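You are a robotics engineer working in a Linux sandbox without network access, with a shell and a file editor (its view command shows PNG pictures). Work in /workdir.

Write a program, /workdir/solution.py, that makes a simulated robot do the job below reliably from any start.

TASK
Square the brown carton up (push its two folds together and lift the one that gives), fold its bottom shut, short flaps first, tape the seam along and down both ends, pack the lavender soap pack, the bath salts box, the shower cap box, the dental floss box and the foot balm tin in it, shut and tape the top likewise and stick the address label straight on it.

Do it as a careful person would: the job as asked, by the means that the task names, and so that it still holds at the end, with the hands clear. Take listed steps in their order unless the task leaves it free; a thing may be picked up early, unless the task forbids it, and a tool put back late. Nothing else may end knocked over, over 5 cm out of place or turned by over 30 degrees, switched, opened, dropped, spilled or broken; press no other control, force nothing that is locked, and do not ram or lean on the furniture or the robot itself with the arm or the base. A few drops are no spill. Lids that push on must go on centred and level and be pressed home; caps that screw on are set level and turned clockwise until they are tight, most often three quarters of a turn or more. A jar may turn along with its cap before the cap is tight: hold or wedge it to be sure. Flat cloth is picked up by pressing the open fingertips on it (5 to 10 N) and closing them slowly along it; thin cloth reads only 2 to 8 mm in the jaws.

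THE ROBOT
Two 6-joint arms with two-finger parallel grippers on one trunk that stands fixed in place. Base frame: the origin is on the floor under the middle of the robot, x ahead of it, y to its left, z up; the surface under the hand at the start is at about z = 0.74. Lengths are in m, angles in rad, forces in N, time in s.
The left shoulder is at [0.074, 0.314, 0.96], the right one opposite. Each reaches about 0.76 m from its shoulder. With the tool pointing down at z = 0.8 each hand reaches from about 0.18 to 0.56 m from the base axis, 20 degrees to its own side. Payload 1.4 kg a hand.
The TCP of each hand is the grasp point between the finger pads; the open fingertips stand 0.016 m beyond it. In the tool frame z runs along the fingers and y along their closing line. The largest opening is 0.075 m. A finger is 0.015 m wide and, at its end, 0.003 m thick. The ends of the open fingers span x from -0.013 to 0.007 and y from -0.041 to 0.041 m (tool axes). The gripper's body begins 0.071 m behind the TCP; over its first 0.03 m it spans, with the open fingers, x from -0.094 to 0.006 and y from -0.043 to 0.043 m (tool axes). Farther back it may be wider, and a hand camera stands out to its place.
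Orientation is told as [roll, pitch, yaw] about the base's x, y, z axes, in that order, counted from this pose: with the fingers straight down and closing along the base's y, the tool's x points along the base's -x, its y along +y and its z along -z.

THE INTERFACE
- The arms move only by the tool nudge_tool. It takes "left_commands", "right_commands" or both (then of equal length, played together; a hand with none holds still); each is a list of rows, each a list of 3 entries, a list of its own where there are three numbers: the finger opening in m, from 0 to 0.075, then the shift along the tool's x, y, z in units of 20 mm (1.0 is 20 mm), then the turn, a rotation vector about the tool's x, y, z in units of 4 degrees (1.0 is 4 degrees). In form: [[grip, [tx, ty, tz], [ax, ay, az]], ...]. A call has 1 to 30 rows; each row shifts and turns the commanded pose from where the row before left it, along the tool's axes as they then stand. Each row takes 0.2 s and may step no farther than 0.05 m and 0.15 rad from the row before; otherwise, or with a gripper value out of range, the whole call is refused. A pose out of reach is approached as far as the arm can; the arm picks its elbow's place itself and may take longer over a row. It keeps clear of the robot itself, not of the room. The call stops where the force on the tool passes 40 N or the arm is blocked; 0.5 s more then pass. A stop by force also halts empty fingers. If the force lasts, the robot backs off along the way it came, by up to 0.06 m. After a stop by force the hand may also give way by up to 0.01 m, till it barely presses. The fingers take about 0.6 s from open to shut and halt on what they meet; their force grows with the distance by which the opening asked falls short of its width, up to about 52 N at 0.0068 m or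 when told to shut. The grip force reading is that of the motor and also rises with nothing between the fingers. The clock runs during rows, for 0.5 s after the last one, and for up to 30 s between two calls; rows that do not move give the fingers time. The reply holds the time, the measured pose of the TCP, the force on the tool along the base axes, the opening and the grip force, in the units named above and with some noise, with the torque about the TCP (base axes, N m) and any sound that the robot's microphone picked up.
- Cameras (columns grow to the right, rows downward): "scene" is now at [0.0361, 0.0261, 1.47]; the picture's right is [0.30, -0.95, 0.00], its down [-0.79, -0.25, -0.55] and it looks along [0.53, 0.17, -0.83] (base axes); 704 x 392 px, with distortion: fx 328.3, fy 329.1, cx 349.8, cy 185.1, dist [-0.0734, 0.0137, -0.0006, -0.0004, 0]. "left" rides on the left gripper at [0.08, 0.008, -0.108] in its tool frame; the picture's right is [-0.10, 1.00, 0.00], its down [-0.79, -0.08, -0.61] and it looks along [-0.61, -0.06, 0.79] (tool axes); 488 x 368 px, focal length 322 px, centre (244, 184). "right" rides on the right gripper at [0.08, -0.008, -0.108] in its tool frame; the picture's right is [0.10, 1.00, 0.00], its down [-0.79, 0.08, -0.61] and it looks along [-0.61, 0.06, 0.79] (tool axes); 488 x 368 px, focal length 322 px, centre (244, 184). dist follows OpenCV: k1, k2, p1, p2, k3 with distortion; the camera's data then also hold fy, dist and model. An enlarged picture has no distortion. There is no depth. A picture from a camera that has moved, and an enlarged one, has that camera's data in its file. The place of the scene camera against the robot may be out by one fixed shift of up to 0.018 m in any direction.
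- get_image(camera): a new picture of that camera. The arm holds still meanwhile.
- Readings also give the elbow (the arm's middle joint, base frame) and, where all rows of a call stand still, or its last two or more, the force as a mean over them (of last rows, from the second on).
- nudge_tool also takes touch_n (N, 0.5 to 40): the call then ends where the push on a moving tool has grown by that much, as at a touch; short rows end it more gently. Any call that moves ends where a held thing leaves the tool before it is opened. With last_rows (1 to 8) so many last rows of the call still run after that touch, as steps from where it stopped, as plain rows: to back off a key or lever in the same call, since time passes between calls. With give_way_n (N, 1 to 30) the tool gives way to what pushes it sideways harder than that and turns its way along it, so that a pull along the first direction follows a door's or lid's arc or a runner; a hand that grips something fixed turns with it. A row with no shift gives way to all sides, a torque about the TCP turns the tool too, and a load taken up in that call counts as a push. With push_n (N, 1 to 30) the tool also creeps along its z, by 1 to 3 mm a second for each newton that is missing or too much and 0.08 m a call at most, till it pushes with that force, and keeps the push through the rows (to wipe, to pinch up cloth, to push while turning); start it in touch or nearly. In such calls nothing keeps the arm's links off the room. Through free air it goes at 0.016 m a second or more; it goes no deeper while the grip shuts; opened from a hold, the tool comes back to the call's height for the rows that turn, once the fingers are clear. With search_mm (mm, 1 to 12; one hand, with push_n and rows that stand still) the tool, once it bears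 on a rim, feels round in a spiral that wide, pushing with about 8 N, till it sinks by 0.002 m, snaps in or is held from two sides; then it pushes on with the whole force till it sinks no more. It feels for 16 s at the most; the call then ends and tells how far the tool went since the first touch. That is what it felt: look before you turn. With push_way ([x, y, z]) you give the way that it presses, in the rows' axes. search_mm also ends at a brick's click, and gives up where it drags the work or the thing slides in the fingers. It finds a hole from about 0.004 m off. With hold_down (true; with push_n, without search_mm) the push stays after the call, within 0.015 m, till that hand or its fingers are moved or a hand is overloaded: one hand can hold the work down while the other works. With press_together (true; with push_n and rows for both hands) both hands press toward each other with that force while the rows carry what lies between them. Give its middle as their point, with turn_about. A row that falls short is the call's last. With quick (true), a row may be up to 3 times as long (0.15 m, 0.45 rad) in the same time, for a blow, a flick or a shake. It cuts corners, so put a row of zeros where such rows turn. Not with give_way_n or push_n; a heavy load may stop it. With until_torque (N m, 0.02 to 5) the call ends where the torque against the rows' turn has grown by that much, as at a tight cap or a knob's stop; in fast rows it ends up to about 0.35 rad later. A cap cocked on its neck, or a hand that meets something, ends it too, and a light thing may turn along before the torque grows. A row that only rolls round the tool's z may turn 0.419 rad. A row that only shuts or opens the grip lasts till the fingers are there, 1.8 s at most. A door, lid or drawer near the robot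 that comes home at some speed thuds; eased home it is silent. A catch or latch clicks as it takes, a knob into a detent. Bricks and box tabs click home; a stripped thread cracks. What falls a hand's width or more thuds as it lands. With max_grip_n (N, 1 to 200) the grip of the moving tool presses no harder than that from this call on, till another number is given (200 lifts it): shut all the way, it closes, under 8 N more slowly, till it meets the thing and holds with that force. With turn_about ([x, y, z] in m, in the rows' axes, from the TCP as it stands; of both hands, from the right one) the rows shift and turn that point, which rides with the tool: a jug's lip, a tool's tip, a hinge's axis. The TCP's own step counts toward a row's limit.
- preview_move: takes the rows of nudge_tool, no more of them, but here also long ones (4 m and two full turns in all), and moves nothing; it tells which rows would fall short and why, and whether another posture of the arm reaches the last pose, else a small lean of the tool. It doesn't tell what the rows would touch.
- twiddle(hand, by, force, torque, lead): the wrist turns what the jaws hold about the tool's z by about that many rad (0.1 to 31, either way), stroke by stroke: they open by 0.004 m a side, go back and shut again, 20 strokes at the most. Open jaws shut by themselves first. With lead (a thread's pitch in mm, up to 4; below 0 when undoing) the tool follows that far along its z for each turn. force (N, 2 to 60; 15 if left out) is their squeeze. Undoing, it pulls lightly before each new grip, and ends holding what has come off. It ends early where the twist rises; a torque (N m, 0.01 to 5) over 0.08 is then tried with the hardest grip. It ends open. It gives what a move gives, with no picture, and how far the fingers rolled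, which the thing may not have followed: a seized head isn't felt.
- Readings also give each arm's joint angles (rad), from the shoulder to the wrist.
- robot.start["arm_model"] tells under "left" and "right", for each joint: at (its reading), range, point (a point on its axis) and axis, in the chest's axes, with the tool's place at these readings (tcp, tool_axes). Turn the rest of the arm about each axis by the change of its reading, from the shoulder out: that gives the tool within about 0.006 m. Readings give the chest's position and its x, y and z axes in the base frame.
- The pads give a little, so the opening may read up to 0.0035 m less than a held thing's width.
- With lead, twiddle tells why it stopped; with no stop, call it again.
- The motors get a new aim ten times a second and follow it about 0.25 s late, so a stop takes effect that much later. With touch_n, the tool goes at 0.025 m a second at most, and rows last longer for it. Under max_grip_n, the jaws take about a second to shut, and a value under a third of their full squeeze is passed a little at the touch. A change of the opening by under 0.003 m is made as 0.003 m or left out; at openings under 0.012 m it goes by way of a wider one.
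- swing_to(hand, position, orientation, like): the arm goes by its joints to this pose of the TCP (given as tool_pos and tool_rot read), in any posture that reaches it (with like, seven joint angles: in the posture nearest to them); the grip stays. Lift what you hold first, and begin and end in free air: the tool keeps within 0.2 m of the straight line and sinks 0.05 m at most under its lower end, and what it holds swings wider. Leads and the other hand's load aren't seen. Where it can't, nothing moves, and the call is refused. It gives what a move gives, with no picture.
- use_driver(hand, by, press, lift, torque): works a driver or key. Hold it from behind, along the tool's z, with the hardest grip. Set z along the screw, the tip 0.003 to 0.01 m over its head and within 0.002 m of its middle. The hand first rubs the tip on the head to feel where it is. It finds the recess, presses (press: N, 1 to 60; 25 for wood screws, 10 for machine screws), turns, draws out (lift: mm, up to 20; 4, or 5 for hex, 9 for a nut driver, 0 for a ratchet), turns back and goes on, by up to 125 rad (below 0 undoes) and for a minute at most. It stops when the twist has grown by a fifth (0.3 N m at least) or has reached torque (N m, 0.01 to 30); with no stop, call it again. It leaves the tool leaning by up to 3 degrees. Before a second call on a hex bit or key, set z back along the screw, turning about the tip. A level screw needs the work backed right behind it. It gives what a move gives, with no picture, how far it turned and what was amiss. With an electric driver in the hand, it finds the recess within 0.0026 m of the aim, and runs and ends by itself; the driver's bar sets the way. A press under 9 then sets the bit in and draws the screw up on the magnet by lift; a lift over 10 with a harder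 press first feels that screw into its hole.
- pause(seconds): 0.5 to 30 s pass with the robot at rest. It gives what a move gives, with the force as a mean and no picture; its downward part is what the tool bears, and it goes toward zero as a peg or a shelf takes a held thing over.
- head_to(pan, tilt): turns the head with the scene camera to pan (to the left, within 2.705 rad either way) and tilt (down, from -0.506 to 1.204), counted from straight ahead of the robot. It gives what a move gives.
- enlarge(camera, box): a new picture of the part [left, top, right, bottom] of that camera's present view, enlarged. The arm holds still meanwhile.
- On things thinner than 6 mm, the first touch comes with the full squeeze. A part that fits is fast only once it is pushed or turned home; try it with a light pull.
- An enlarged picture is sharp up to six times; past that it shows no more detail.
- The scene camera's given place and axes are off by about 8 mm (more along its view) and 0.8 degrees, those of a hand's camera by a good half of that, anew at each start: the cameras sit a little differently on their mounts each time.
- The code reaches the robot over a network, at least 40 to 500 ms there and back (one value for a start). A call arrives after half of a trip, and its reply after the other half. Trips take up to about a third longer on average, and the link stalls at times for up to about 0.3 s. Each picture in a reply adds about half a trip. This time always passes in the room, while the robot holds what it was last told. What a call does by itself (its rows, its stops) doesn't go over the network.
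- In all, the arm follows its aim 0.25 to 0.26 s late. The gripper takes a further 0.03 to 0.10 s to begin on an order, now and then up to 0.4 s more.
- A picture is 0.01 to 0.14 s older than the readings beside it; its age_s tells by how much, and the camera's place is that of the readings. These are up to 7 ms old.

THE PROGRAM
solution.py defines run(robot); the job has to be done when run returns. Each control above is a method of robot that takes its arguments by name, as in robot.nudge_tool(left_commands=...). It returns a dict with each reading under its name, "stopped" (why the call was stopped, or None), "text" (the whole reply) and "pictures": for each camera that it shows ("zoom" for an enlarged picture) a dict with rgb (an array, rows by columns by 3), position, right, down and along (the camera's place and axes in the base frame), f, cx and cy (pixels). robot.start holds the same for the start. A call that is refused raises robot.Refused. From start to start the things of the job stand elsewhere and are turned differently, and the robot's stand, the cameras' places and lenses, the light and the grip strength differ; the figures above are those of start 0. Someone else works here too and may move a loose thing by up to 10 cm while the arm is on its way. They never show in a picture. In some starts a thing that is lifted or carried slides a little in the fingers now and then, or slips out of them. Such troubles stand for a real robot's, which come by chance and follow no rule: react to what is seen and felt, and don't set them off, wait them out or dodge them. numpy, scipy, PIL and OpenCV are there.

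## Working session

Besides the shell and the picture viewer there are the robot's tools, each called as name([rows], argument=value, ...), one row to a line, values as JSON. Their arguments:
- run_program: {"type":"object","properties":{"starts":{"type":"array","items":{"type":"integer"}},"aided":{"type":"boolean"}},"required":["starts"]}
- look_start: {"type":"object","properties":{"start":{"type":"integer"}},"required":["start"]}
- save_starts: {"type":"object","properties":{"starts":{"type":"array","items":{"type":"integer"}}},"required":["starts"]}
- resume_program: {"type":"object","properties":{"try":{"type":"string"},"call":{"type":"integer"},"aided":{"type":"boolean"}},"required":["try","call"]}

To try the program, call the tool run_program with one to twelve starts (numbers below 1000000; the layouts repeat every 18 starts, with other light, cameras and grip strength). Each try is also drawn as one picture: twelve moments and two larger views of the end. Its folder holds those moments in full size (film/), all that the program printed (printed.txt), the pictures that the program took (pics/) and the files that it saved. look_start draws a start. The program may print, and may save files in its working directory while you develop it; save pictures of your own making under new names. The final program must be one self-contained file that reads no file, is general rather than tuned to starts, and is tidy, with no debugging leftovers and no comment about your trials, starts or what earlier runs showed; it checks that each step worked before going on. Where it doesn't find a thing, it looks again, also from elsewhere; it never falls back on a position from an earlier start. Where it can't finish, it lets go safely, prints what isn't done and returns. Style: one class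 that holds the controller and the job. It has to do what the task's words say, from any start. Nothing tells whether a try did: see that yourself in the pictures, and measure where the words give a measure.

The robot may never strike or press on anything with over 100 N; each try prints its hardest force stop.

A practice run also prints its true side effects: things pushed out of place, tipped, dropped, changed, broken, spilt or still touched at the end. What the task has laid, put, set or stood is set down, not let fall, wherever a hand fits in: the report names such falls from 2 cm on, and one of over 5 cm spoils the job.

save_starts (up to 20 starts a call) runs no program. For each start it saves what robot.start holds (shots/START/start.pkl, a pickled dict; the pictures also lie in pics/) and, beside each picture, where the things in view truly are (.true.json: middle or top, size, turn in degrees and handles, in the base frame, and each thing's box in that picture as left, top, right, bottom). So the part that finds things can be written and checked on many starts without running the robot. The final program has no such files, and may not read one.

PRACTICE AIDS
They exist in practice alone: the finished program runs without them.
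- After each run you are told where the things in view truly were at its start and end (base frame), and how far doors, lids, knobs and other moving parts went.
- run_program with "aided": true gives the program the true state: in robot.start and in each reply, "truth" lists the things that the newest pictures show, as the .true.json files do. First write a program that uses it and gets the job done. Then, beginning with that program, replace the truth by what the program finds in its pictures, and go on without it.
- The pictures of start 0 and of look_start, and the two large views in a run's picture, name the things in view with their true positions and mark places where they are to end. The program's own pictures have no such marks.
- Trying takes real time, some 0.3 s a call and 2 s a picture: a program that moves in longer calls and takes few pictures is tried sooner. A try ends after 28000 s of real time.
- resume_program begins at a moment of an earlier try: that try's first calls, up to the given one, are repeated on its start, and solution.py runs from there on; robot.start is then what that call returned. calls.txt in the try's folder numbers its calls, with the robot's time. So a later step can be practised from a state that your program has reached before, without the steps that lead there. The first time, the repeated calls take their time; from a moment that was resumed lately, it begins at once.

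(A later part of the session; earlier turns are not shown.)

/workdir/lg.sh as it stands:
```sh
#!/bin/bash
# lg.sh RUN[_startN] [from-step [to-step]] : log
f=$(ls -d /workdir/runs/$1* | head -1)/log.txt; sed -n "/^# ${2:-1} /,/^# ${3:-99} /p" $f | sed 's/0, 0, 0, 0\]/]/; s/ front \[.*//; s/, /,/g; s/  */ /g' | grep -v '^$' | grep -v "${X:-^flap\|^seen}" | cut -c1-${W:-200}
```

```bash
cd /workdir && W=170 X='^seen\|^\[ \|^!ripple\|^!survey' ./lg.sh 117_start13 2>/dev/null | awk '/^# 13/,0' | head -40; cat src/f_tape.py
```

```text
# 13 folding the short flaps of the top t=976 cpu=115
!here [52. 22.193 55.347 32. ] [-160]
!there [ 0.388 -0.114 -98.624 62.934 19.869 53.98 21.562] [12]
!drag 1 [8] right 0 [ 0. 1. -0.57] [388,-114,-99] [0]
!glance right [-2,2,3] [0,0,-1,0] [9,93]
flap l[-217,-506,208]F[0,0,0]w59.8 r[5,-78,97]F[0,0,-2]w2.6 C[330,-51,792]y38t90 LTF=-8.5 RTF=-6 
MOVED brown carton [-1,0,-4,0,-1] grip:801 leave_flap:1865 drag:1924
MOVED lavender soap pack [0,0,0,10,0] grip:801 leave_flap:1865 drag:1924
MOVED bath salts box [0,-1,-4,0,-1] grip:801 leave_flap:1865 drag:1924
!here [56.357 22.704 56.115 21.252] [12]
[19,19] l[-97,2,96]F[-4,0,2]w62.7 r[97,-1,99]F[4,0,2]w61.6 C[303,-100,792]y81t90 LTF=19.7 RTF=19.6 
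[45,47] l[-77,1,82]F[-4,0,3]w62.7 r[74,-2,82]F[3,0,2]w61.6 C[303,-100,792]y81t90 LTF=51.5 RTF=46.2 
[81,77] l[-57,-3,56]F[0,1,1]w62.7 r[59,-4,59]F[2,0,4]w61.6 C[303,-100,792]y81t90 LTF=83.6 RTF=84.2 
[100,107] l[-47,0,38]F[1,0,4]w62.7 r[55,-2,31]F[-1,0,3]w61.6 C[303,-100,792]y81t90 LTF=112.5 RTF=101.7 
[101,132] l[-48,9,36]F[2,-1,10]w62.7 r[62,1,6]F[-3,0,2]w61.6 C[303,-100,792]y81t90 LTF=134.2 RTF=101.8 
[102,132] l[-51,11,35]F[2,-1,13]w62.7 r[62,1,5]F[-4,0,2]w61.6 C[303,-100,792]y81t90 LTF=134.2 RTF=101.8 
[102,132] l[-51,10,36]F[3,-1,14]w62.7 r[62,3,5]F[-4,0,4]w61.6 C[303,-100,792]y81t90 LTF=134.2 RTF=101.8 
[102,133] l[-52,10,35]F[2,-1,13]w62.7 r[63,2,5]F[-5,0,4]w61.6 C[303,-100,792]y81t90 LTF=134.3 RTF=101.8 
[102,133] l[-51,10,35]F[2,-2,13]w62.7 r[62,3,4]F[-5,0,4]w61.6 C[303,-100,792]y81t90 LTF=134.4 RTF=101.8 
[102,133] l[-51,10,35]F[2,-2,14]w62.7 r[62,3,5]F[-5,0,5]w61.6 C[303,-100,792]y81t90 LTF=134.4 RTF=101.8 
? step 13 the short flaps do not fold fold_short_flaps:1714
MOVED brown carton [-1,-8,0,0,0] let_go:2674
MOVED lavender soap pack [0,-8,0,0,0] let_go:2674
MOVED bath salts box [-1,-8,0,0,0] let_go:2674
MOVED shower cap box [-1,-9,-2,0,-1] let_go:2674
MOVED dental floss box [-1,-9,-1,0,-1] let_go:2674
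MOVED foot balm tin [-1,-8,-1,-1,-1] let_go:2674
MOVED brown carton [-1,-16,0,-2,0] travel:969 park:1371 let_go:2675
MOVED lavender soap pack [0,-17,0,-1,0] travel:969 park:1371 let_go:2675
MOVED bath salts box [-3,-17,0,-1,0] travel:969 park:1371 let_go:2675
MOVED shower cap box [-4,-18,0,-1,0] travel:969 park:1371 let_go:2675
MOVED dental floss box [0,-19,0,-1,0] travel:969 park:1371 let_go:2675
MOVED foot balm tin [-1,-19,0,-1,0] travel:969 park:1371 let_go:2675
MOVED brown carton [-1,-30,0,1,0] let_go:2674
MOVED lavender soap pack [-1,-30,0,-1,0] let_go:2674
MOVED bath salts box [0,-29,0,0,0] let_go:2674
MOVED shower cap box [0,-29,0,0,0] let_go:2674
MOVED dental floss box [-1,-28,0,0,0] let_go:2674
MOVED foot balm tin [-1,-29,0,0,0] let_go:2674
?look again 0.02548136238925075

    # ---------------------------------------------------------------- carrying things

    def take(self, hand, name, grasp, opening):
        """Comes down on a thing that lies on the table, grips it and lifts it."""
        self.travel(hand, lifted(self.things[name] @ grasp, HOVER), opening)
        if not self.still_there(name, hand):
            raise Trouble(f'the {name} has been moved')
        goal = self.things[name] @ grasp
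        self.follow(hand, lifted(goal, HOVER * vec(1, 0.8, 0.6, 0.4, 0.22, 0.1, 0.03, 0)))
        self.grip(hand, 0, max_grip_n=GOODS_GRIP if name in GOODS else 200)
        self.carried[hand] = name, grasp, max(self.state[hand + '_grip_width'], 0.017)
        self.check_grip(hand)
        self.homes.setdefault(name, self.things[name])
        del self.room[name]
        self.held[hand] = balls_of(grasp, self.sizes.get(name))
        self.load[hand] = np.r_[Z, 0, 0, 0] if name in GOODS else np.r_[3.4 * Z, apply(inv(grasp), (0.02, 0, 0.028))]
        self.move(hand, raised(goal, 0.08), 0.015)
        self.check_grip(hand)

    def holding(self, hand):
        name, _, width = self.carried[hand]
        return width - (0.012 if name in GOODS else 0.002) < self.state[hand + '_grip_width'] < (0.072 if name in GOODS else 0.026)

    def check_grip(self, hand):
        if not self.holding(hand):
            raise Trouble(f'the {self.carried[hand][0]} is not between the fingers')

    def release(self, hand, opening):
        self.grip(hand, opening)
        self.carried[hand] = self.held[hand] = self.load[hand] = None

    def lay(self, hand, spot):
        """Sets what the hand carries down on the table."""
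        name, grasp, _ = self.carried[hand]
        self.travel(hand, raised(spot @ grasp, 0.05))
        self.move(hand, raised(spot @ grasp, 0.002), 0.01)
        self.load[hand] = None
        self.move(hand, spot @ grasp)
        self.check_grip(hand)
        self.release(hand, min(self.state[hand + '_grip_width'] + 0.038, OPEN))
        self.put(name, spot)
        self.move(hand, raised(spot @ grasp, 0.08))

    # ---------------------------------------------------------------- the tape gun

    def carrying_rate(self, spot, along, tilt):
        ways = joined(*(around(T @ carrying(along, tilt)) for T in (self.things['gun'], spot)))
        room = self.rate('right', ways, ('tips', 'gun'), opening=0.06, other=False)
        return np.minimum(room, 0.018) - (0.1 * np.abs(along + 0.062) + 1e-4 * np.abs(tilt - 20))[:, 0]

    def move_gun(self, spot):
        """Takes the gun to another place on the table and makes sure that it lies there."""
        choice, rate = self.search(lambda *choice: self.carrying_rate(spot, *choice), CARRYING_RANGES)
        print('!carry', np.round(choice, 3), r1([rate]))
        self.take('right', 'gun', carrying(*choice), 0.06)
        self.lay('right', spot)
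        self.park('right')
        change = inv(spot) @ self.find('gun')
        if np.linalg.norm(place(change)) > 0.025 or abs(yaw_of(change)) > 12:
            raise Trouble('the tape gun does not lie where it should')

    def turning_place(self):
        """A free place where the gun can be laid down with the one grasp and taken with the other."""
        carton, = placed(self.carton, [self.hull()])

        def rating(x, y, yaw, *choice):
            spot = flat_pose(x, y, yaw)
            points = apply(spot, GUN_BALLS[:, :3])
            room = np.min([self.rate('right', around(spot @ TAPING), ('tips', 'gun'), opening=0.06, other=False),
                           self.free_space(points, ('gun',)) - 0.02, self.on_table(points).min((-1, -2)) - 0.02,
                           block_distance(carton, points).min((-1, -2)) - 0.02], 0)
            return np.minimum(room, 0.018) + self.carrying_rate(spot, *choice) - 0.05 * points[..., 1].max((-1, -2))

        choice, rate = self.search(rating, [(0.25, 0.65), (-0.7, -0.25), (-130, 130)] + CARRYING_RANGES, 0.05)
        print('!park', np.round(choice, 3), r1([rate]))
        return flat_pose(*choice[:3])

    def taping_poses(self, carton, press_x, press_tilt, hold_x, azimuth, tilt, spin):
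        """The seam, and where the left hand first presses the flaps shut and later holds the carton down."""
        seam = seam_of(carton)
        return seam, pressing(seam, press_x, 0, 0, press_tilt), pressing(seam, hold_x, 0.052, azimuth, tilt, spin)

    def taping_rate(self, shunned, carton, first, second, change_x, third, fourth, last, *left):
        seam, press, hold = self.taping_poses(carton, *left)
        box = [block((-0.1135, -0.0785, -0.2), (0.1135, 0.0785, 0), seam)]
        keys = [(0.15, -TAIL, first)] * 2 + [(ROLLED, 0.02, first), (0.105, 0.012, second), (change_x, 0.012, third),
                                             (-0.1135, 0.012, fourth), (-ROLLED, -LAST_TAIL, last),
                                             (-ROLLED - 0.015, -LAST_TAIL, CUTTING)]
        gun = gun_at(seam, *glide(keys, (1, 1, 1, 2, 3, 1, 2))) @ TAPING
        presses, holds = raised(press, vec(0, 0.08)), joined(hold, lifted(hold))
        options = dict(ignore=('gun',), opening=HANDLE_WIDTH, held=balls_of(TAPING))
        holding = inverse('left', holds)[0]
        room = np.min([self.rate('left', joined(presses, holds), ('tips', 'gun'), -SHUTTING * Z, opening=0.05,
                                 other=False, more=box),
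                       self.rate('right', gun[:, :5], other=inverse('left', press)[0], **options),
                       self.rate('right', gun[:, 4:5], other=holding[:, 1:], **options),
                       self.rate('right', gun[:, 4:], other=holding[:, :1], **options),
                       self.rate('right', gun[:, 7:9], push=roller_push(seam, vec(-2, ALONG_WALL), vec(-ALONG_TOP, -2)), other=False,
                                 **options)], 0)
        along = vec(0, -6, -3, 0, 0, 0, 0, -2, 6, 6, 0)
        pushes = roller_push(seam, along, vec(0, 0, -6, -8, -8, -8, -8, -8, -2, 0, 0))
        for left_pose, force, part in ((press, SHUTTING, slice(5)), (hold, HOLD_DOWN, slice(4, None))):
            gap = commanded_gap(left_pose, counter_push(seam, along[part], force), gun[:, part], pushes[..., part, :])
            room = np.minimum(room, gap - 0.018)
        if not self.packed:
            corners = [self.corner_rate('right', carton @ spun(Y, 180), wall, end) for wall in (FRONT, BACK) for end in (-1, 1)]
            room = np.minimum(room, np.max(corners, 0) + 0.004)
        awkward = 0.2 * np.maximum(0.43 - carton[..., 0, 3], 0) + 5e-4 * np.maximum(np.abs(wrap(yaw_of(carton) + 47, 180)) - 18, 0)
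        for other in shunned:
            away = np.linalg.norm(place(carton - other), axis=-1) + 0.005 * np.abs(wrap(yaw_of(carton) - yaw_of(other), 180))
            awkward = awkward + 0.2 * np.maximum(0.1 - away, 0)
        return np.minimum(room, 0.016) - (awkward + 3e-5 * (left[1] + left[4] + np.abs(first - 92))
                                          + 1e-5 * (np.abs(first - second) + np.abs(second - third)))[:, 0]

    def roller(self, seam):
        return apply(inv(seam) @ self.tool('right') @ inv(TAPING), ROLLER)

    def roll(self, seam, point, pitch, push, steered):
        """Takes the roller on to a point in the seam's frame with a push, which the left hand helps the carton to bear.

        The roller is steered across the seam and in the given further ways.
        """
        start, goal = self.rolling[:7], np.r_[point, push, pitch]
        stages = int(np.ceil(max(*np.abs(goal - start) / np.r_[[0.012] * 3, [1.5] * 3, 7], 1)))
        gains = 0.4 * Y + 0.6 * np.abs(steered)
        for stage in range(1, stages + 1):
            miss = np.clip(self.rolling[:3] - self.roller(seam), -0.012, 0.012)
            trim = self.rolling[7:] * np.where(gains + (np.abs(push) < 2), 1, 0.75) + gains * miss
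            aim = np.r_[start + (goal - start) * stage / stages, np.clip(trim, -TRIMS, TRIMS)]
            values, self.rolling = np.linspace(self.rolling, aim, 4)[1:], aim
            poses = gun_at(seam @ pose(values[:, :3] + values[:, 7:]), 0, 0, values[:, 6]) @ TAPING
            steps = {'right': self.steps('right', poses, 0, roller_push(seam, values[:, 3], values[:, 5]))}
            if self.bearing:
                steps['left'] = self.steps('left', [self.aimed('left')] * 3, push=counter_push(seam, values[:, 3], self.bearing))
            self.play(steps)
            self.sounds += [(sound, *self.roller(seam)[::2]) for sound in ('rip', 'snap') if sound in self.state['text']]
            self.rollrep(seam)

    def roller_offset(self, seam):
        """How far the roller lies beside the seam. The left hand's camera sees both between its fingers."""
        picture, shares = self.hand_picture('left'), np.linspace(0, 1, 40) ** 1.5
        _, saturation, brightness = colours(picture['rgb'])

        def pixels(near, far):
            return project(picture, apply(seam, vec(-0.08 + 0.19 * shares, near + (far - near) * shares, 0)))

        def darkness(*ends):
            left, middle, right = (sample(brightness, pixels(*ends) + (gap, 0)) for gap in (-4, 0, 4))
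            return np.clip(np.minimum(left, right) - middle, 0, 0.25).mean(-1)

        nears, fars = (part.reshape(-1, 1) for part in np.meshgrid(np.arange(-0.008, 0.008, 0.0005), np.arange(-0.02, 0.02, 0.0005)))
        best = darkness(nears, fars).argmax()
        card = np.median([sample(saturation, pixels(nears[best, None], fars[best]) + (gap, 0)) for gap in (-8, 8)])
        across = np.arange(-0.07, 0.04, 0.001)
        band = project(picture, apply(seam, vec(0.138, fars[best] + across, np.linspace(0.002, 0.016, 10)[:, None])))
        edges = np.correlate((sample(saturation, band) > 1.6 * card).mean(0), np.repeat([-1, 1], 10) / 10, 'same')
        offset = across[10 + edges[10:-10].argmax()] + TAPE_WIDTH / 2
        print('!offset', r1([offset, nears[best, 0], fars[best, 0]]), r1([darkness(nears[best, None], fars[best])[0], edges[10:-10].max()], 100))
        return offset if darkness(nears[best, None], fars[best]) > 0.05 and edges[10:-10].max() > 0.25 else 0.0

    def line_up(self, seam, pitch):
        """Brings the roller to the seam's far end. Gives the line that the hand follows to keep it on the seam."""
        self.travel('right', gun_at(seam, 0.15, 0, pitch) @ TAPING)
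        self.scene_picture()
        self.rolling, self.sounds, shift = np.r_[0.15, 0, 0, 0, 0, 0, pitch, 0, 0, 0], [], 0.0
        for _ in range(3):
            self.check_grip('right')
            self.roll(seam, (0.15, -shift, 0), pitch, 0 * X, X + Z)
            error = self.roller_offset(seam) - self.roller(seam)[1]
            change, shift = error - shift, error
            if abs(shift) > 0.012 + 0.007 * self.failures:
                raise Trouble('the tape gun has shifted in the fingers')
            if abs(change) < 0.006:
                break
        self.rolling[1] += shift
        return seam @ moved(0, -shift, 0)

    def steer_from(self, point):
        """Takes a point as the one to which the roller is steered, without changing the command."""
        self.rolling[7:] += self.rolling[:3] - point
        self.rolling[:3] = point

    def roll_up(self, seam, pitch):
        """Rolls gently up the end wall till the roller sinks in at its edge, and lifts it over so that it cannot jump."""
        level = self.roller(seam)[0]
        for _ in range(16):
            x, _, z = self.roller(seam)
            if x < level - 0.003:
                self.steer_from(vec(x, 0, z))
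                break
            self.roll(seam, self.rolling[:3] + 0.003 * Z, pitch, -GENTLY * X, Z)
        else:
            raise Trouble('the tape gun does not get up the wall')
        if x > level - 0.018:
            self.rolling[7] = 0
            self.roll(seam, (x, 0, z), pitch, 0 * X, Z)
            for x in (x, level - 0.019, level - 0.019):
                self.roll(seam, (x, 0, z + 0.008), pitch, 0 * X, X + Z)
        self.roll(seam, (x, 0, ROLLER_RADIUS), pitch, -ALONG_TOP * Z, X)

    def roll_down(self, seam, pitch):
        """Rolls gently along the top till the roller has dropped round its end."""
        level = self.roller(seam)[2]
        for _ in range(20):
            sunk = level - self.roller(seam)[2]
            if sunk > 0.018:
                return self.steer_from(vec(-ROLLED, 0, level - sunk))
            step = -0.004 * X if sunk < 0.005 else vec(-0.002, 0, -0.003)
            self.roll(seam, self.rolling[:3] + step, pitch, 1.2 * X * (sunk > 0.011) - GENTLY * Z, X * (sunk < 0.005))
        raise Trouble('the tape gun does not get round the corner')

    def flap_left_open(self):
        """Tells whether the left hand's camera sees card where a long flap would be if it stood upright."""
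        picture = self.hand_picture('left')
        beside = picture['clear'] * (cv2.dilate(silhouette(picture, self.panels()), np.ones((31, 31))) == 0)
        areas = [beside * (silhouette(picture, [flap]) > 0) for flap in placed(self.carton, carton_panels(90.0)[4:8:2])]
        print('!open', [(int(area.sum()), round(100 * (picture['card'] * area).sum() / (area.sum() + 500))) for area in areas])
        return any((picture['card'] * area).sum() > 0.27 * (area.sum() + 500) for area in areas)

    def press_shut(self, left):
        """Presses both long flaps down, each with one fingertip of the left hand, and keeps them so."""
        for _ in range(3):
            self.travel('left', raised(self.taping_poses(self.carton, *left)[1], 0.08), OPEN)
            self.glance('left')
            press, rest = self.taping_poses(self.carton, *left)[1], self.flaps[UPPER, ::2].copy()
            if rest.min() < LEAST_CREASE:
                break
            hover = pose(0.048 * Z - self.carton[:3, 1] * FLAP / 2 * np.diff(np.sin(rest * DEG))) @ press
            self.move('left', hover, 0.01)
            self.play({'left': [self.steps('left', [between(hover, press, k)], OPEN - 0.041 * k,
                                           -Z * min(SHUTTING, 2 + 26 * k))[0] for k in np.linspace(0, 1, 14)]})
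            self.flaps[UPPER, ::2] = 90
            share, = self.survey([self.scene_picture(place(self.carton), 0.22)], (0.008, 0.008, 0), (0, 0, 3))
            self.rep('shut',0)
            shut = share > 0.7 and self.state['left_grip_width'] < 0.0365 and (rest.min() > 48 or not self.flap_left_open())
            self.flaps[UPPER, ::2] = rest.clip(52)
            if shut:
                return
            print('?press', share)
            self.follow('left', raised(self.aimed('left'), np.linspace(0, 0.09, 12)))
            self.look_over(8)
        raise Trouble('the long flaps do not go down together')

    def tape(self):
        """Shuts the long flaps and runs one strip of tape up the one end, along the seam and down the other."""
        for wall in (FRONT, BACK):
            if self.flaps[UPPER, wall] < LEAST_CREASE + 2:
                self.crease(wall)
        shunned = []
        while True:
            first, second, change_x, third, fourth, last, *left = self.arrange(partial(self.taping_rate, shunned), TAPING_RANGES, 0.005)
            if self.packed or len(shunned) > 2 or self.can_turn():
                break
            shunned.append(self.carton)
        self.park('left')
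        self.take('right', 'gun', TAPING, 0.06)
        self.press_shut(left)
        seam, _, hold = self.taping_poses(self.carton, *left)
        seam = self.line_up(seam, first)
        try:
            self.bearing = SHUTTING
            self.run_tape(seam, hold, second, change_x, third, fourth, last)
        finally:
            self.lift_gun(seam)
            self.bearing = 0
        self.ease_off('left')
        self.park('left')
        self.lay('right', self.things['gun'])
        self.look_over()
        if not (self.is_shut() and self.taped()):
            raise Trouble('the tape does not cover the seam')

    def taped(self):
        """Tells whether the tape was heard to run unbroken, and the whole seam is more deeply coloured than bare card."""
        seam = seam_of(self.carton)
        picture = self.scene_picture(place(seam), 0.16)
        points = vec(np.linspace(-0.1, 0.1, 21)[:, None], vec(-0.01, 0.01, -0.05, 0.05), 0)
        saturation = sample(colours(picture['rgb'])[1], project(picture, apply(seam, points)))
        print('!taped', r1(saturation[:, :2].min(1) / np.median(saturation[:, 2:]), 10))
        print('!tail', r1(sample(colours(picture['rgb'])[1], project(picture, apply(seam, vec(-.1135, vec(0, .05), -np.arange(.01, .08, .01)[:, None])))).T / np.median(saturation[:, 2:]), 10))
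        tails = {np.sign(x) for sound, x, z in self.sounds if sound == 'rip' and z < -0.03}
        return ((saturation[:, :2] > 1.3 * np.median(saturation[:, 2:])).all() and len(tails) == 2
                and not any(sound == 'snap' and z > -0.03 for sound, x, z in self.sounds))

    def run_tape(self, seam, hold, second, change_x, third, fourth, last):
        first, top, end = self.rolling[6], ROLLER_RADIUS * Z, vec(-ROLLED, 0, -LAST_TAIL)
        self.roll(seam, (0.145, 0, -TAIL), first, 0 * X, X + Z)
        self.roll(seam, (ROLLED + 0.002, 0, -TAIL), first, 0 * X, X + Z)
        self.roll(seam, (ROLLED, 0, -TAIL), first, -ALONG_WALL * X, Z)
        self.roll(seam, (ROLLED, 0, -0.018), first, -ALONG_WALL * X, Z)
        if not self.sounds:
            raise Trouble('the tape does not take on the wall')
        self.roll(seam, (ROLLED, 0, -0.012), first, -GENTLY * X, Z)
        self.roll_up(seam, first)
        self.roll(seam, top + 0.08 * X, second, -ALONG_TOP * Z, X)
        self.roll(seam, top + change_x * X, third, -ALONG_TOP * Z, X)
        self.flaps[UPPER, ::2], self.bearing = 90, 0
        self.ease_off('left')
        self.travel('left', lifted(hold), HOLD_OPENING)
        self.press_on('left', hold)
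        self.bearing = HOLD_DOWN
        self.rep('hold',0)
        self.roll(seam, top - 0.08 * X, fourth, -ALONG_TOP * Z, X)
        self.roll(seam, top - 0.094 * X, fourth, -GENTLY * Z, X)
        self.roll_down(seam, fourth)
        self.roll(seam, self.rolling[:3] - 0.012 * Z, fourth, ALONG_WALL * X, Z)
        self.roll(seam, end, last, ALONG_WALL * X, Z)
        for pitch in np.arange(last + 6, CUTTING, 5):
            self.roll(seam, end, pitch, ALONG_WALL * X, Z)
            if 'snap' in self.state['text']:
                break
        self.rep('cut',0)

    def lift_gun(self, seam):
        """Takes the roller off the carton, from wherever it has got to."""
        if not self.holding('right'):
            return
        (x, _, z), pitch = self.rolling[:3], self.rolling[6]
        self.roll(seam, (x, 0, z), pitch, 0 * X, Z)
        self.roll(seam, (x + 0.024 * np.sign(x), 0, z) if z < 0.008 else (x, 0, z + 0.02), pitch, 0 * X, Z)
        self.move('right', raised(self.aimed('right'), min(0.05 - z, 0.1)), 0.012)
```

View /workdir/runs/117_start13/film.png

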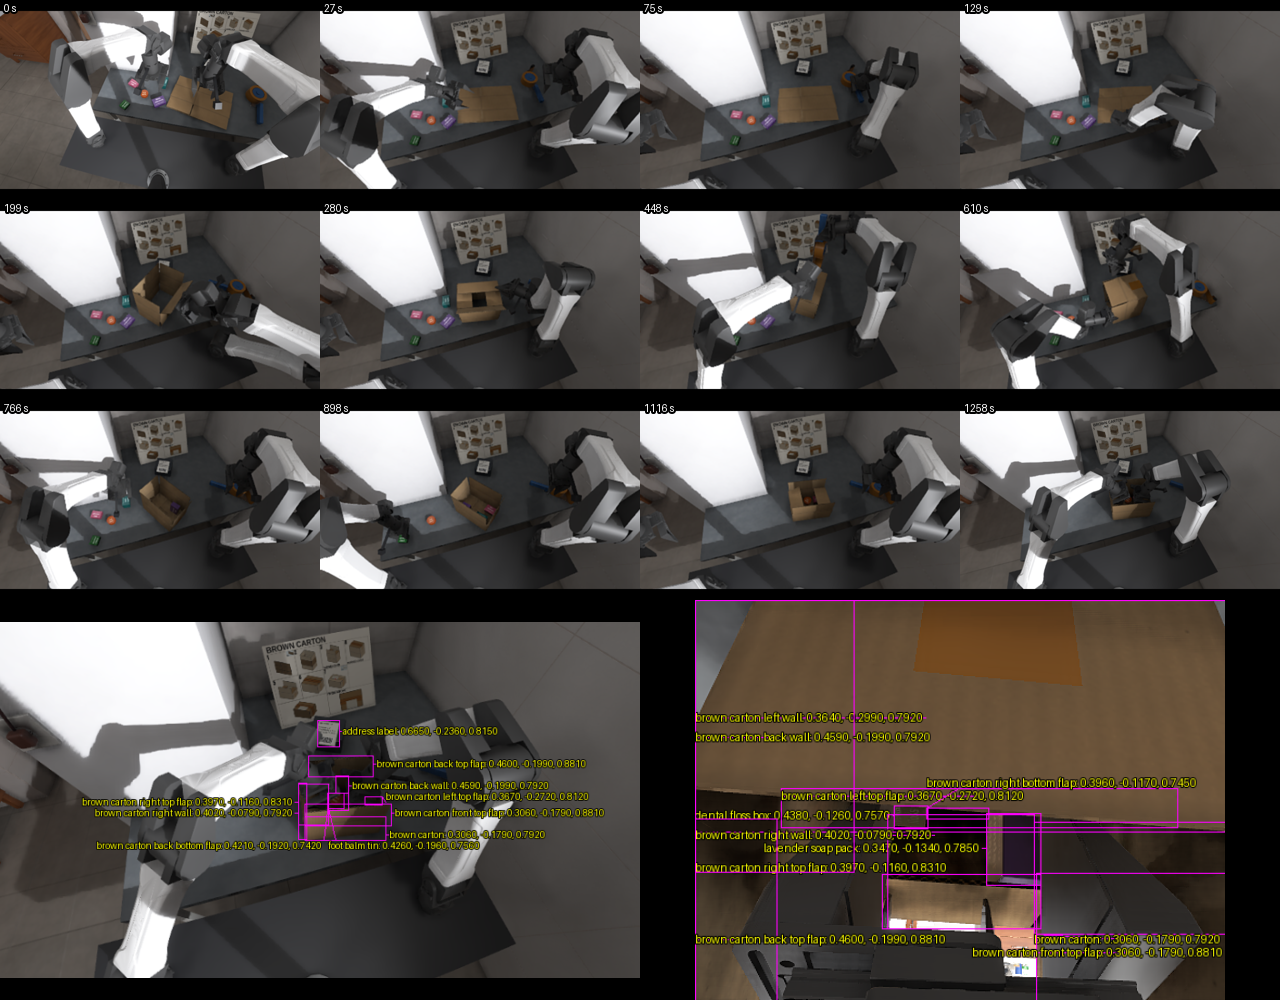

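```bash
cd /workdir && sed -n 1,480p src/a_head.py
```

```text
from contextlib import suppress
from functools import partial

import cv2
import numpy as np
from scipy.optimize import least_squares
from scipy.sparse.csgraph import dijkstra
from scipy.spatial.transform import Rotation

X, Y, Z = np.eye(3)
DEG = np.pi / 180
TABLE = 0.74
SIDE = {'left': 1, 'right': -1}
HANDS = tuple(SIDE)
OTHER = {'left': 'right', 'right': 'left'}
DOWN = np.diag([-1.0, 1.0, -1.0])

# Arm: link lengths, joint ranges, joint stiffness and the lead that overcomes each joint's friction.
UPPER_ARM, FOREARM, FOREARM_BEND = 0.264, np.hypot(0.245, 0.06), np.arctan2(0.06, 0.245)
WRIST_DROP, WRIST_TO_TCP = 0.074, np.array([0.044, 0.0, 0.1663])
Q_MIN = np.array([-2.583, -1.536, 0.035, -1.536, 0.035, -2.059])
Q_MAX = np.array([3.019, 2.059, 3.054, 1.536, 3.107, 2.059])
STIFFNESS = np.array([80.0, 80.0, 80.0, 10.0, 10.0, 10.0])
FRICTION_LEAD = np.array([0.005, 0.012, 0.009, 0.010, 0.007, 0.006])
# How far each joint's turn takes the arm, as compared with the first one's.
SWEEPS = np.array([1, 1, 0.8, 0.5, 0.4, 0.3])
# How far the six joints and the camera's mount (place, turn) are likely to be from what is read.
ARM_ERRORS = np.array([0.016, 0.01, 0.016, 0.038, 0.02, 0.04] + [0.005] * 6)
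POSTURE_ERRORS = np.array([0.014, 0.012, 0.016, 0.025, 0.025, 0.02])
TIP, OPEN = 0.016, 0.075

# Balls (x, y, z, radius) that fill the palm and one finger, in tool axes.
PALM = np.array([(-.044, 0, -.135, .033), (-.044, 0, -.105, .033), (-.075, 0, -.092, .02),
                 (.08, 0, -.114, .02), (.048, 0, -.116, .012), (.02, 0, -.116, .014)]
                + [(x, y, -.072, .015) for x in (-.009, -.032, -.056, -.079) for y in (-.029, .029)])
FINGER = np.array([(x, .011, -.054, .013) for x in (-.009, -.032, -.056, -.079)]
                  + [(-.007, .008, -.033, .01), (-.026, .008, -.033, .01), (-.045, .007, -.033, .009),
                     (-.005, .003, -.014, .007), (-.018, .003, -.014, .007), (-.031, .003, -.016, .007),
                     (-.003, .002, 0, .005), (-.015, .002, 0, .005), (-.003, .001, .012, .004)])
# An arm's balls by their numbers: upper arm, forearm, wrist, palm, camera, rail and the two fingers.
LIMBS = np.split(np.arange(56), (4, 12, 16, 19, 22, 30, 43))
FINGERTIPS = np.r_[LIMBS[6][-6:], LIMBS[7][-6:]]


class Trouble(Exception):
    """A step of the job did not work."""


# Geometry. Nearly all of it also works on arrays of points, angles and poses.

def vec(*values):
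    return np.stack(np.broadcast_arrays(*values), -1).astype(float)


def unit(v):
    return np.asarray(v, float) / np.linalg.norm(v, axis=-1, keepdims=True)


def from_rotvec(w):
    return Rotation.from_rotvec(np.reshape(w, (-1, 3))).as_matrix().reshape(np.shape(w) + (3,))


def rotvec(R):
    return Rotation.from_matrix(R.reshape(-1, 3, 3)).as_rotvec().reshape(R.shape[:-1])


def wrap(angle, period=360):
    return (angle + period / 2) % period - period / 2


def pose(p=(0, 0, 0), R=np.eye(3)):
    T = np.zeros(np.broadcast_shapes(np.shape(p)[:-1], R.shape[:-2]) + (4, 4))
    T[..., :3, :3], T[..., :3, 3], T[..., 3, 3] = R, p, 1
    return T


def moved(x, y, z):
    return pose(vec(x, y, z))


def spun(axis, degrees):
    return pose(R=from_rotvec(np.multiply.outer(degrees, axis) * DEG))


def flat_pose(x, y, yaw, z=TABLE):
    return moved(x, y, z) @ spun(Z, yaw)


def place(T):
    return T[..., :3, 3]


def yaw_of(T):
    return np.arctan2(T[..., 1, 0], T[..., 0, 0]) / DEG


def inv(T):
    return np.linalg.inv(T)


def apply(T, points):
    points = np.asarray(points, float)
    return points @ np.swapaxes(T[..., :3, :3], -1, -2) + (place(T) if points.ndim == 1 else place(T)[..., None, :])


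def raised(T, height):
    return moved(0, 0, height) @ T


def leaning(azimuth, tilt, spin=0):
    """A tool pose with the fingertips at the origin, leaning from straight down toward an azimuth."""
    return spun(Z, azimuth) @ spun(-Y, tilt) @ pose(R=DOWN) @ spun(-Z, spin) @ moved(0, 0, -TIP)


def between(start, end, share):
    share = np.asarray(share, float)[..., None]
    w = rotvec((inv(start) @ end)[..., :3, :3])
    return pose(place(start) + share * (place(end) - place(start)), start[..., :3, :3] @ from_rotvec(share * w))


def line(start, end, step=0.02, turn_step=0.1):
    """Poses along the straight way from start to end, without start."""
    change = inv(start) @ end
    count = np.ceil(max(np.linalg.norm(place(change)) / step, np.linalg.norm(rotvec(change[:3, :3])) / turn_step, 1))
    return between(start, end, np.arange(1, count + 1) / count)


def joined(*ways):
    """One way (..., poses, 4, 4) out of several, one after the other."""
    ways = [way[None] if way.ndim == 2 else way for way in ways]
    front = np.broadcast_shapes(*(way.shape[:-3] for way in ways))
    return np.concatenate([np.broadcast_to(way, front + way.shape[-3:]) for way in ways], -3)


def chain(hand, q):
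    """Points on the joint axes, the axes, the TCP and the tool axes for joint angles (..., 6)."""
    side, q = SIDE[hand], np.asarray(q, float)
    q0, q1, q2, q3, q4, q5 = (q[..., i, None] for i in range(6))
    out = np.cos(q0) * X - side * np.sin(q0) * Y
    across = np.cross(Z, out)

    def risen(angle):
        return np.sin(angle) * out + np.cos(angle) * Z

    base = vec(0.06, 0.3 * side, 0.96) + 0 * out
    shoulder = base + 0.02 * out
    elbow = shoulder + UPPER_ARM * risen(q1)
    knuckle = elbow + FOREARM * risen(q1 + q2 - FOREARM_BEND)
    up, ahead = risen(q1 + q2 + q3 - np.pi), risen(q1 + q2 + q3 - np.pi / 2)
    wrist = knuckle - WRIST_DROP * up
    yaw, roll = side * (q4 - np.pi / 2), side * q5
    back = np.cos(yaw) * up - np.sin(yaw) * across
    beside = np.cos(yaw) * across + np.sin(yaw) * up
    R = np.stack([-np.cos(roll) * ahead - np.sin(roll) * beside,
                  np.cos(roll) * beside - np.sin(roll) * ahead, -back], -1)
    points = np.stack([base, shoulder, elbow, knuckle, wrist, wrist], -2)
    axes = np.stack([-side * Z + 0 * out, across, across, across, side * ahead, side * back], -2)
    return points, axes, wrist + R @ WRIST_TO_TCP, R


def forward(hand, q):
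    return pose(*chain(hand, q)[2:])


def inverse(hand, T):
    """Joint angles for tool poses (..., 4, 4) and their least margin to a limit (below 0: out of reach)."""
    side, R = SIDE[hand], T[..., :3, :3]
    d = T[..., :3, 3] - R @ WRIST_TO_TCP - vec(0.06, 0.3 * side, 0.96)
    azimuth = np.arctan2(d[..., 1], d[..., 0])
    out = np.cos(azimuth)[..., None] * X + np.sin(azimuth)[..., None] * Y
    across = np.cross(Z, out)
    back = -R[..., 2]
    pitch = np.arctan2((back * out).sum(-1), back[..., 2])
    yaw = -np.arcsin(np.clip((back * across).sum(-1), -1, 1))
    roll = np.arctan2(-(R[..., 0] * across).sum(-1), (R[..., 1] * across).sum(-1))
    r = np.hypot(d[..., 0], d[..., 1]) - 0.02 + WRIST_DROP * np.sin(pitch)
    z = d[..., 2] + WRIST_DROP * np.cos(pitch)
    cosine = (r * r + z * z - UPPER_ARM ** 2 - FOREARM ** 2) / (2 * UPPER_ARM * FOREARM)
    bend = np.arccos(np.clip(cosine, -1, 1))
    q1 = np.arctan2(r, z) - np.arctan2(FOREARM * np.sin(bend), UPPER_ARM + FOREARM * np.cos(bend))
    q2 = bend + FOREARM_BEND
    wrist = wrap(pitch - q1 - q2 + np.pi, 2 * np.pi)
    q = np.stack([-side * azimuth, q1, q2, wrist, np.pi / 2 + side * yaw, side * roll], -1)
    margin = np.minimum(np.minimum(q - Q_MIN, Q_MAX - q).min(-1), bend - 0.25)
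    return q, margin - np.maximum(np.abs(cosine) - 1, 0)


def bend_for(hand, q, push):
    """How far the joints give under a push: a force, then its place on the tool, then a moment."""
    if push is None:
        return 0
    points, axes, tcp, R = chain(hand, q)
    size = push.shape[-1]
    at = tcp + (R @ (Z * TIP if size == 3 else push[..., 3:6])[..., None])[..., 0]
    torques = (np.cross(axes, at[..., None, :] - points) * push[..., None, :3]).sum(-1)
    return (torques + ((axes * push[..., None, 6:]).sum(-1) if size == 9 else 0)) / STIFFNESS


def hand_balls(opening):
    finger = FINGER + vec(0, opening / 2, 0, 0)
    return np.vstack([PALM, finger, finger * vec(1, -1, 1, 1)])


def arm_balls(hand, q, opening, extra=None):
    """Centres (..., n, 3) and radii of the balls that fill an arm and what it holds."""
    points, axes, tcp, R = chain(hand, q)
    shoulder, elbow, knuckle, wrist = (points[..., i, :] for i in range(1, 5))
    along = unit(knuckle - elbow)
    above = np.cos(FOREARM_BEND) * np.cross(along, axes[..., 2, :]) + np.sin(FOREARM_BEND) * along
    root, ahead = elbow + 0.06 * above, axes[..., 4, :] * SIDE[hand]
    balls = [(shoulder + (elbow - shoulder) * t, .045) for t in (.3, .55, .8, 1)]
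    balls += [(elbow + (knuckle - elbow) * t + 0.01 * above, r) for t, r in ((.22, .052), (.44, .044))]
    balls += [(root + (knuckle - root) * t, r)
              for t, r in ((.1, .048), (.3, .043), (.5, .04), (.7, .037), (.85, .037), (1, .042))]
    balls += [(wrist + .062 * ahead, .042), (wrist + .05 * ahead + .04 * unit(knuckle - wrist), .04),
              (wrist, .036), (wrist + .03 * ahead, .036)]
    local = np.vstack([hand_balls(opening)] + ([] if extra is None else [extra]))
    centres = tcp[..., None, :] + local[:, :3] @ np.swapaxes(R, -1, -2)
    return (np.concatenate([np.stack([c for c, _ in balls], -2), centres], -2),
            np.r_[[r for _, r in balls], local[:, 3]])


def ball_gap(centres, radii, others, sizes):
    a, b = centres.astype(np.float32), np.swapaxes(others, -1, -2).astype(np.float32)
    gaps = a @ (-2 * b)
    gaps += np.einsum('...i,...i', a, a)[..., None]
    gaps += np.einsum('...ij,...ij->...j', b, b)[..., None, :] + 1e-6
    np.sqrt(gaps, out=gaps)
    gaps -= (radii[:, None] + sizes).astype(np.float32)
    return gaps.reshape(gaps.shape[:-2] + (len(radii) * len(sizes),)).min(-1)


def commanded_gap(left, left_push, right, right_push):
    """The least gap between the arms as they are commanded in order to push. The robot refuses to let it close."""
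    balls = []
    for hand, poses, push in (('left', left, left_push), ('right', right, right_push)):
        q = inverse(hand, poses)[0]
        balls += arm_balls(hand, q + bend_for(hand, q, push), 0.03)
    return ball_gap(*balls).min(-1)


def block(low, high, T=np.eye(4)):
    """An obstacle: the pose of its middle and its half sizes."""
    low, high = vec(*low), vec(*high)
    return T @ pose((low + high) / 2), (high - low) / 2


def block_distance(obstacle, points):
    T, half = (np.asarray(part, np.float32) for part in obstacle)
    turn = np.swapaxes(T[..., :3, :3], -1, -2)
    local = turn @ np.swapaxes(np.asarray(points, np.float32), -1, -2) - turn @ T[..., :3, 3:]
    x, y, z = (np.abs(local[..., i, :]) - half[i] for i in range(3))
    outside = np.sqrt(np.maximum(x, 0) ** 2 + np.maximum(y, 0) ** 2 + np.maximum(z, 0) ** 2)
    return outside + np.minimum(np.maximum(np.maximum(x, y), z), 0)


CORNERS = np.array([(x, y, z) for x in (-1, 1) for y in (-1, 1) for z in (-1, 1)], float)
# The robot's own trunk: the plate that bears the arms, and the head's mast.
PLATE, MAST = block((-0.2, -0.41, 0.855), (0.15, 0.41, 0.895)), block((-0.1, -0.05, 0.89), (0.05, 0.05, 1.55))
# The robot refuses any command that takes these balls round a hand into these parts of its trunk.
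GUARDS = np.array([(-0.025, 0, -0.05, 0.094), (0.086, 0, -0.117, 0.045)])
GUARDED = [block((-0.2, -0.418, 0.792), (0.151, 0.418, 0.852))] + [block((0.015, y - 0.045, 0.85), (0.105, y + 0.045, 0.963))
                                                                   for y in (-0.3, 0.3)]

# Carton: inner length and width, card thickness, and for long and short flaps the hinge's distance from the middle.
# Its frame lies in its middle: x along the long walls, z toward the end that is worked on.
# The shear is the angle between the front wall and the left one: 2 degrees when flat, 90 when square.
LENGTH, WIDTH, CARD, FLAP = 0.22, 0.15, 0.0035, 0.076
HINGE, SLOT, FLAT = (0.0503, 0.0461), 0.003, 2.0
OVERBEND, SLIDING, PINCH_PRESS, PINCH_GRIP = 135.0, 8.0, 23.0, 15
TOUCH, FOLD_FORCE, FOLD_OPENING, GRIP_DEPTH = 0.057, 3.7, 0.062, 0.027
FOLDING_RANGES = [(52, 65), (12, 32)] * 2
FRONT, RIGHT, BACK, LEFT = range(4)
UPPER, LOWER = range(2)


def wall_frame(shear, wall):
    """The middle of a wall's inner face: x along the wall, y inward."""
    if wall % 2:
        return spun(Z, 90 * wall - 90) @ moved(LENGTH / 2, 0, 0) @ spun(Z, shear)
    return spun(Z, 90 * wall) @ pose(-WIDTH / 2 * vec(np.cos(shear * DEG), np.sin(shear * DEG), 0))


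def flap_frame(shear, wall, angle, end=UPPER):
    """The middle of a flap's hinge: x along it, z toward the flap's edge. The angle counts inward."""
    return wall_frame(shear, wall) @ spun(Y, 180 * end) @ moved(0, -CARD / 2, HINGE[wall % 2]) @ spun(-X, angle)


def carton_panels(shear, flaps=np.zeros((2, 4))):
    """The four walls, the upper flaps and the lower flaps as blocks."""
    halves = [LENGTH / 2, WIDTH / 2] * 2
    walls = [block((-half - 0.001, -CARD, -HINGE[i % 2]), (half + 0.001, 0, HINGE[i % 2]), wall_frame(shear, i))
             for i, half in enumerate(halves)]
    return walls + [block((SLOT - half, -CARD / 2, 0), (half - SLOT, CARD / 2, FLAP),
                          flap_frame(shear, i, flaps[end][i], end))
                    for end in (UPPER, LOWER) for i, half in enumerate(halves)]


def standing(x, y, yaw, tilt=90.0, lift=0.0):
    """The carton's frame when it stands on its lower flaps, or, while flat, leans at a tilt from the table."""
    height = (HINGE[0] + FLAP) * np.sin(tilt * DEG) + (CARD + WIDTH / 2 * np.sin(FLAT * DEG)) * np.cos(tilt * DEG)
    return flat_pose(x, y, yaw, TABLE + height + lift) @ spun(X, 90 - tilt)


def lying(x, y, yaw):
    return standing(x, y, yaw, 0.0)


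def carton_points(carton, shear):
    """Points spread over the walls and the straight flaps."""
    grid = vec(np.linspace(-0.5, 0.25, 4)[:, None], 0, vec(-0.126, -0.05, 0.05, 0.126)).reshape(-1, 3)
    return np.concatenate([apply(carton @ wall_frame(shear, wall), grid * ((LENGTH, WIDTH)[wall % 2], 0, 1))
                           for wall in range(4)], -2)


def corners_of(blocks):
    return np.concatenate([apply(T, CORNERS * half) for T, half in blocks], -2)


def rim_of(T, half):
    """Points on the edges of a block."""
    steps = np.linspace(-1, 1, 5)
    grid = vec(steps[:, None, None], steps[:, None], steps).reshape(-1, 3)
    return apply(T, grid[(np.abs(grid) == 1).sum(1) > 1] * half)


def seam_of(carton):
    """The middle of the upper seam: x along it, toward the end that lies away from the robot and to its right."""
    return carton @ moved(0, 0, HINGE[0] + CARD / 2) @ spun(Z, 180 * (carton[..., 0, 0] < carton[..., 1, 0]))


def contact(side, opening):
    """The fingertip that bears on the flat carton in a pinch, in tool axes."""
    return vec(0.003, -np.sign(side) * opening / 2, TIP)


def short_hinge(carton, hand):
    """The frame of the upright short flap on a hand's side."""
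    return carton @ spun(Z, 180 * (carton[..., 1, 0] * SIDE[hand] < 0)) @ flap_frame(90.0, RIGHT, 0.0)


def folder(carton, hand, angle, first_tilt, last_tilt, gap=0.0):
    """The short flap on a hand's side at an angle, and the tool with both fingertips on its back."""
    hinge = short_hinge(carton, hand)
    tilt = first_tilt + (last_tilt - first_tilt) * np.clip((angle - 85) / 60, 0, 1)
    point = place(spun(-X, angle) @ moved(0, -0.008 - gap, TOUCH))
    return hinge @ spun(-X, angle), hinge @ pose(point) @ leaning(90, tilt) @ moved(0.003, 0, 0.006)


def glide(keys, counts):
    """Values that go straight from each key (a list of numbers) to the next, in so many steps."""
    keys = [vec(*key) for key in keys]
    keys = [key[None] if key.ndim == 1 else key for key in keys]
    keys = np.broadcast_arrays(*keys)
    parts = [a + (b - a) * np.arange(1, n + 1)[:, None] / n for a, b, n in zip(keys, keys[1:], counts) if n]
    return np.moveaxis(np.concatenate(parts, -2), -1, 0)


def rest_after(peak):
    """The angle that a flap keeps after it was bent to a peak."""
    return 0.68 * peak - 9.5


def flap_grip(along, depth, side, skew):
    """The tool in a flap's frame, with the fingertips so deep over its edge. side's sign puts the camera."""
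    return moved(along, 0, FLAP - depth) @ leaning(90 + 90 * np.sign(side), skew)


def off_flap(skew, distance=0.05):
    """The shift that takes a tool, which leans along a flap, straight off its edge."""
    return moved(-distance * np.sin(skew * DEG), 0, -distance * np.cos(skew * DEG))


# How far the hand may lean along a flap before its body meets the flap's edge.
SKEWS = (-26, 63)
# The grips by which the carton can be dragged: a hand, a long wall, and the place, side and skew on its flap.
DRAGGERS = [(hand, wall) for hand in HANDS for wall in (FRONT, BACK)]
DRAG_GRIPS = vec(*np.meshgrid(np.linspace(-0.08, 0.08, 7), (-1, 1), np.linspace(*SKEWS, 8))).reshape(-1, 3)


def placed(T, blocks):
    return [(T @ B, half) for B, half in blocks]


# Tape gun, lying on its side: x along the handle toward the head, z up from the table.
ROLL, ROLL_RADIUS = vec(0.036, 0.008, 0.031), 0.054
ROLLER, ROLLER_RADIUS = vec(0.1415, -0.0505, 0.031), 0.012
HANDLE_Y, HANDLE_WIDTH, TAPE_WIDTH = -0.0178, 0.022, 0.048
GUN_BLOCKS = [block((-.1535, -.029, 0), (-.03, -.007, .047)), block((-.018, -.046, 0), (.09, .062, .058)),
              block((.09, -.0625, 0), (.1535, -.015, .058))]
GUN_BALLS = np.array([(x, HANDLE_Y, .029, .02) for x in (-.138, -.11, -.08, -.05)]
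                     + [(.036 + .04 * np.cos(a), .008 + .04 * np.sin(a), z, .018)
                        for a in np.arange(10) * np.pi / 5 for z in (.014, .044)]
                     + [(x, y, z, .014) for x, y in ((.1415, -.0505), (.11, -.036)) for z in (.012, .031, .048)])
# To tape with the gun, the hand takes it with the camera over the roll.
TAPING = moved(-0.036, HANDLE_Y, 0.007) @ leaning(0, 15, 180)
CARRYING_RANGES = [(-0.09, -0.055), (10, 45)]

# The roller's distance from the carton's middle on an end wall, the tape's length down it, the pitch that cuts.
ROLLED, TAIL, LAST_TAIL, CUTTING = LENGTH / 2 + CARD + ROLLER_RADIUS, 0.05, 0.057, 66.0
# Pitches of the gun and the place where the left hand changes its hold; then the left hand's two holds.
TAPING_RANGES = [(85, 105), (65, 100), (-0.01, 0.05), (60, 90), (22, 38), (22, 38),
                 (-0.08, -0.04), (20, 48), (-0.082, 0.04), (-110, 30), (20, 55), (40, 220)]
ALONG_WALL, ALONG_TOP, GENTLY = 6.0, 8.0, 2.6
TRIMS = vec(0.04, 0.018, 0.04)
SHUTTING, HOLD_DOWN, HOLD_OPENING, LEAST_CREASE = 17.0, 13.0, 0.04, 33
# Where a lower long flap is gripped at its end; the ranges of a grip on a free edge and of the tipped carton's place.
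CORNER_GRIP = 0.089
TIPPING_RANGES = [(-0.08, 0.08), (-1, 1), SKEWS, (0.3, 0.55), (-0.28, 0.15), (-120, 120)]


def pressing(surface, x, y, *lean):
    """The half open tool with its lower fingertip on a level surface."""
    T = leaning(*lean)
    return surface @ moved(x, y, 0.001 + HOLD_OPENING / 2 * np.abs(T[..., 2, 1])) @ T


def lifted(T, times=1):
    """A tool pose drawn back along the fingers and upward."""
    return raised(T @ moved(0, 0, -0.018 * times), 0.012 * times)


def around(grasp):
    """The poses from which a hand comes to a grasp, and to which it lifts what it has taken."""
    return joined(lifted(grasp, HOVER), raised(grasp, vec(0, 0.04, 0.08)))


def carrying(along, tilt):
    """A grasp for moving the gun on the table, with the camera over the handle."""
    return moved(along, HANDLE_Y, 0.007) @ leaning(0, tilt)


def corner_grip(wall, end, height, tilt):
    """The tool at one end of a long flap, reaching in through the slot between the flaps."""
    return flap_frame(90.0, wall, 0.0) @ flap_grip(end * CORNER_GRIP, height, end, 180 - tilt)


def roller_push(seam, along, upward):
    force = np.multiply(seam[..., :3, 0], along[..., None]) + upward[..., None] * Z
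    return np.concatenate(np.broadcast_arrays(force, apply(inv(TAPING), ROLLER)), -1)


def counter_push(seam, along, down):
    """The push of the hand that holds the carton down while the roller pushes it along."""
    return -0.5 * seam[..., :3, 0] * along[..., None] - down * Z


def gun_at(seam, x, z, pitch):
    """The gun with its roller's axis at x, z in the seam's plane and its head pitched down."""
    return seam @ moved(x, 0, z) @ spun(Y, pitch) @ spun(X, 90) @ pose(-ROLLER)


# The goods with their sizes, and the two rows in which they are packed: each thing's place along the carton.
GOODS = {'lavender soap pack': vec(0.075, 0.05, 0.028), 'bath salts box': vec(0.07, 0.045, 0.038),
         'shower cap box': vec(0.062, 0.045, 0.022), 'dental floss box': vec(0.05, 0.045, 0.02),
         'foot balm tin': vec(0.051, 0.051, 0.025)}
ROWS = [{'lavender soap pack': 0.048, 'bath salts box': -0.05},
        {'shower cap box': 0.066, 'dental floss box': -0.072, 'foot balm tin': -0.006}]
ROW = 0.037
# Place and tilt of the grasp; turn, lean and pitch of the thing as it is set down; where the way into the carton begins.
PACKING_RANGES = [(-0.6, 0.6), (-20, 42), (-8, 8), (0, 18), (-10, 10), (-0.07, 0.07), (-0.05, 0.02), (-35, 5), (-1, 1)]
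GOODS_GRIP, HOVER = 12, 2.7


def box_of(size):
    return block(size * (-0.5, -0.5, 0), size * (0.5, 0.5, 1))


def balls_of(grasp, size=None):
    """Balls, in tool axes, that fill the gun or a thing of a size."""
    balls = GUN_BALLS if size is None else vec(vec(-0.2, 0.2) * size[0], 0, size[2] / 2, 0.03)
    return np.column_stack([apply(inv(grasp), balls[:, :3]), balls[:, 3]])


def floor_of(carton):
    """The middle of the upright carton's floor: x along it, y away from the left shoulder."""
    away = ((place(carton) - vec(0.06, 0.3, 0)) * carton[..., :3, 1]).sum(-1)
    return carton @ moved(0, 0, CARD / 2 - HINGE[1]) @ spun(Z, 180 * (away < 0))
```

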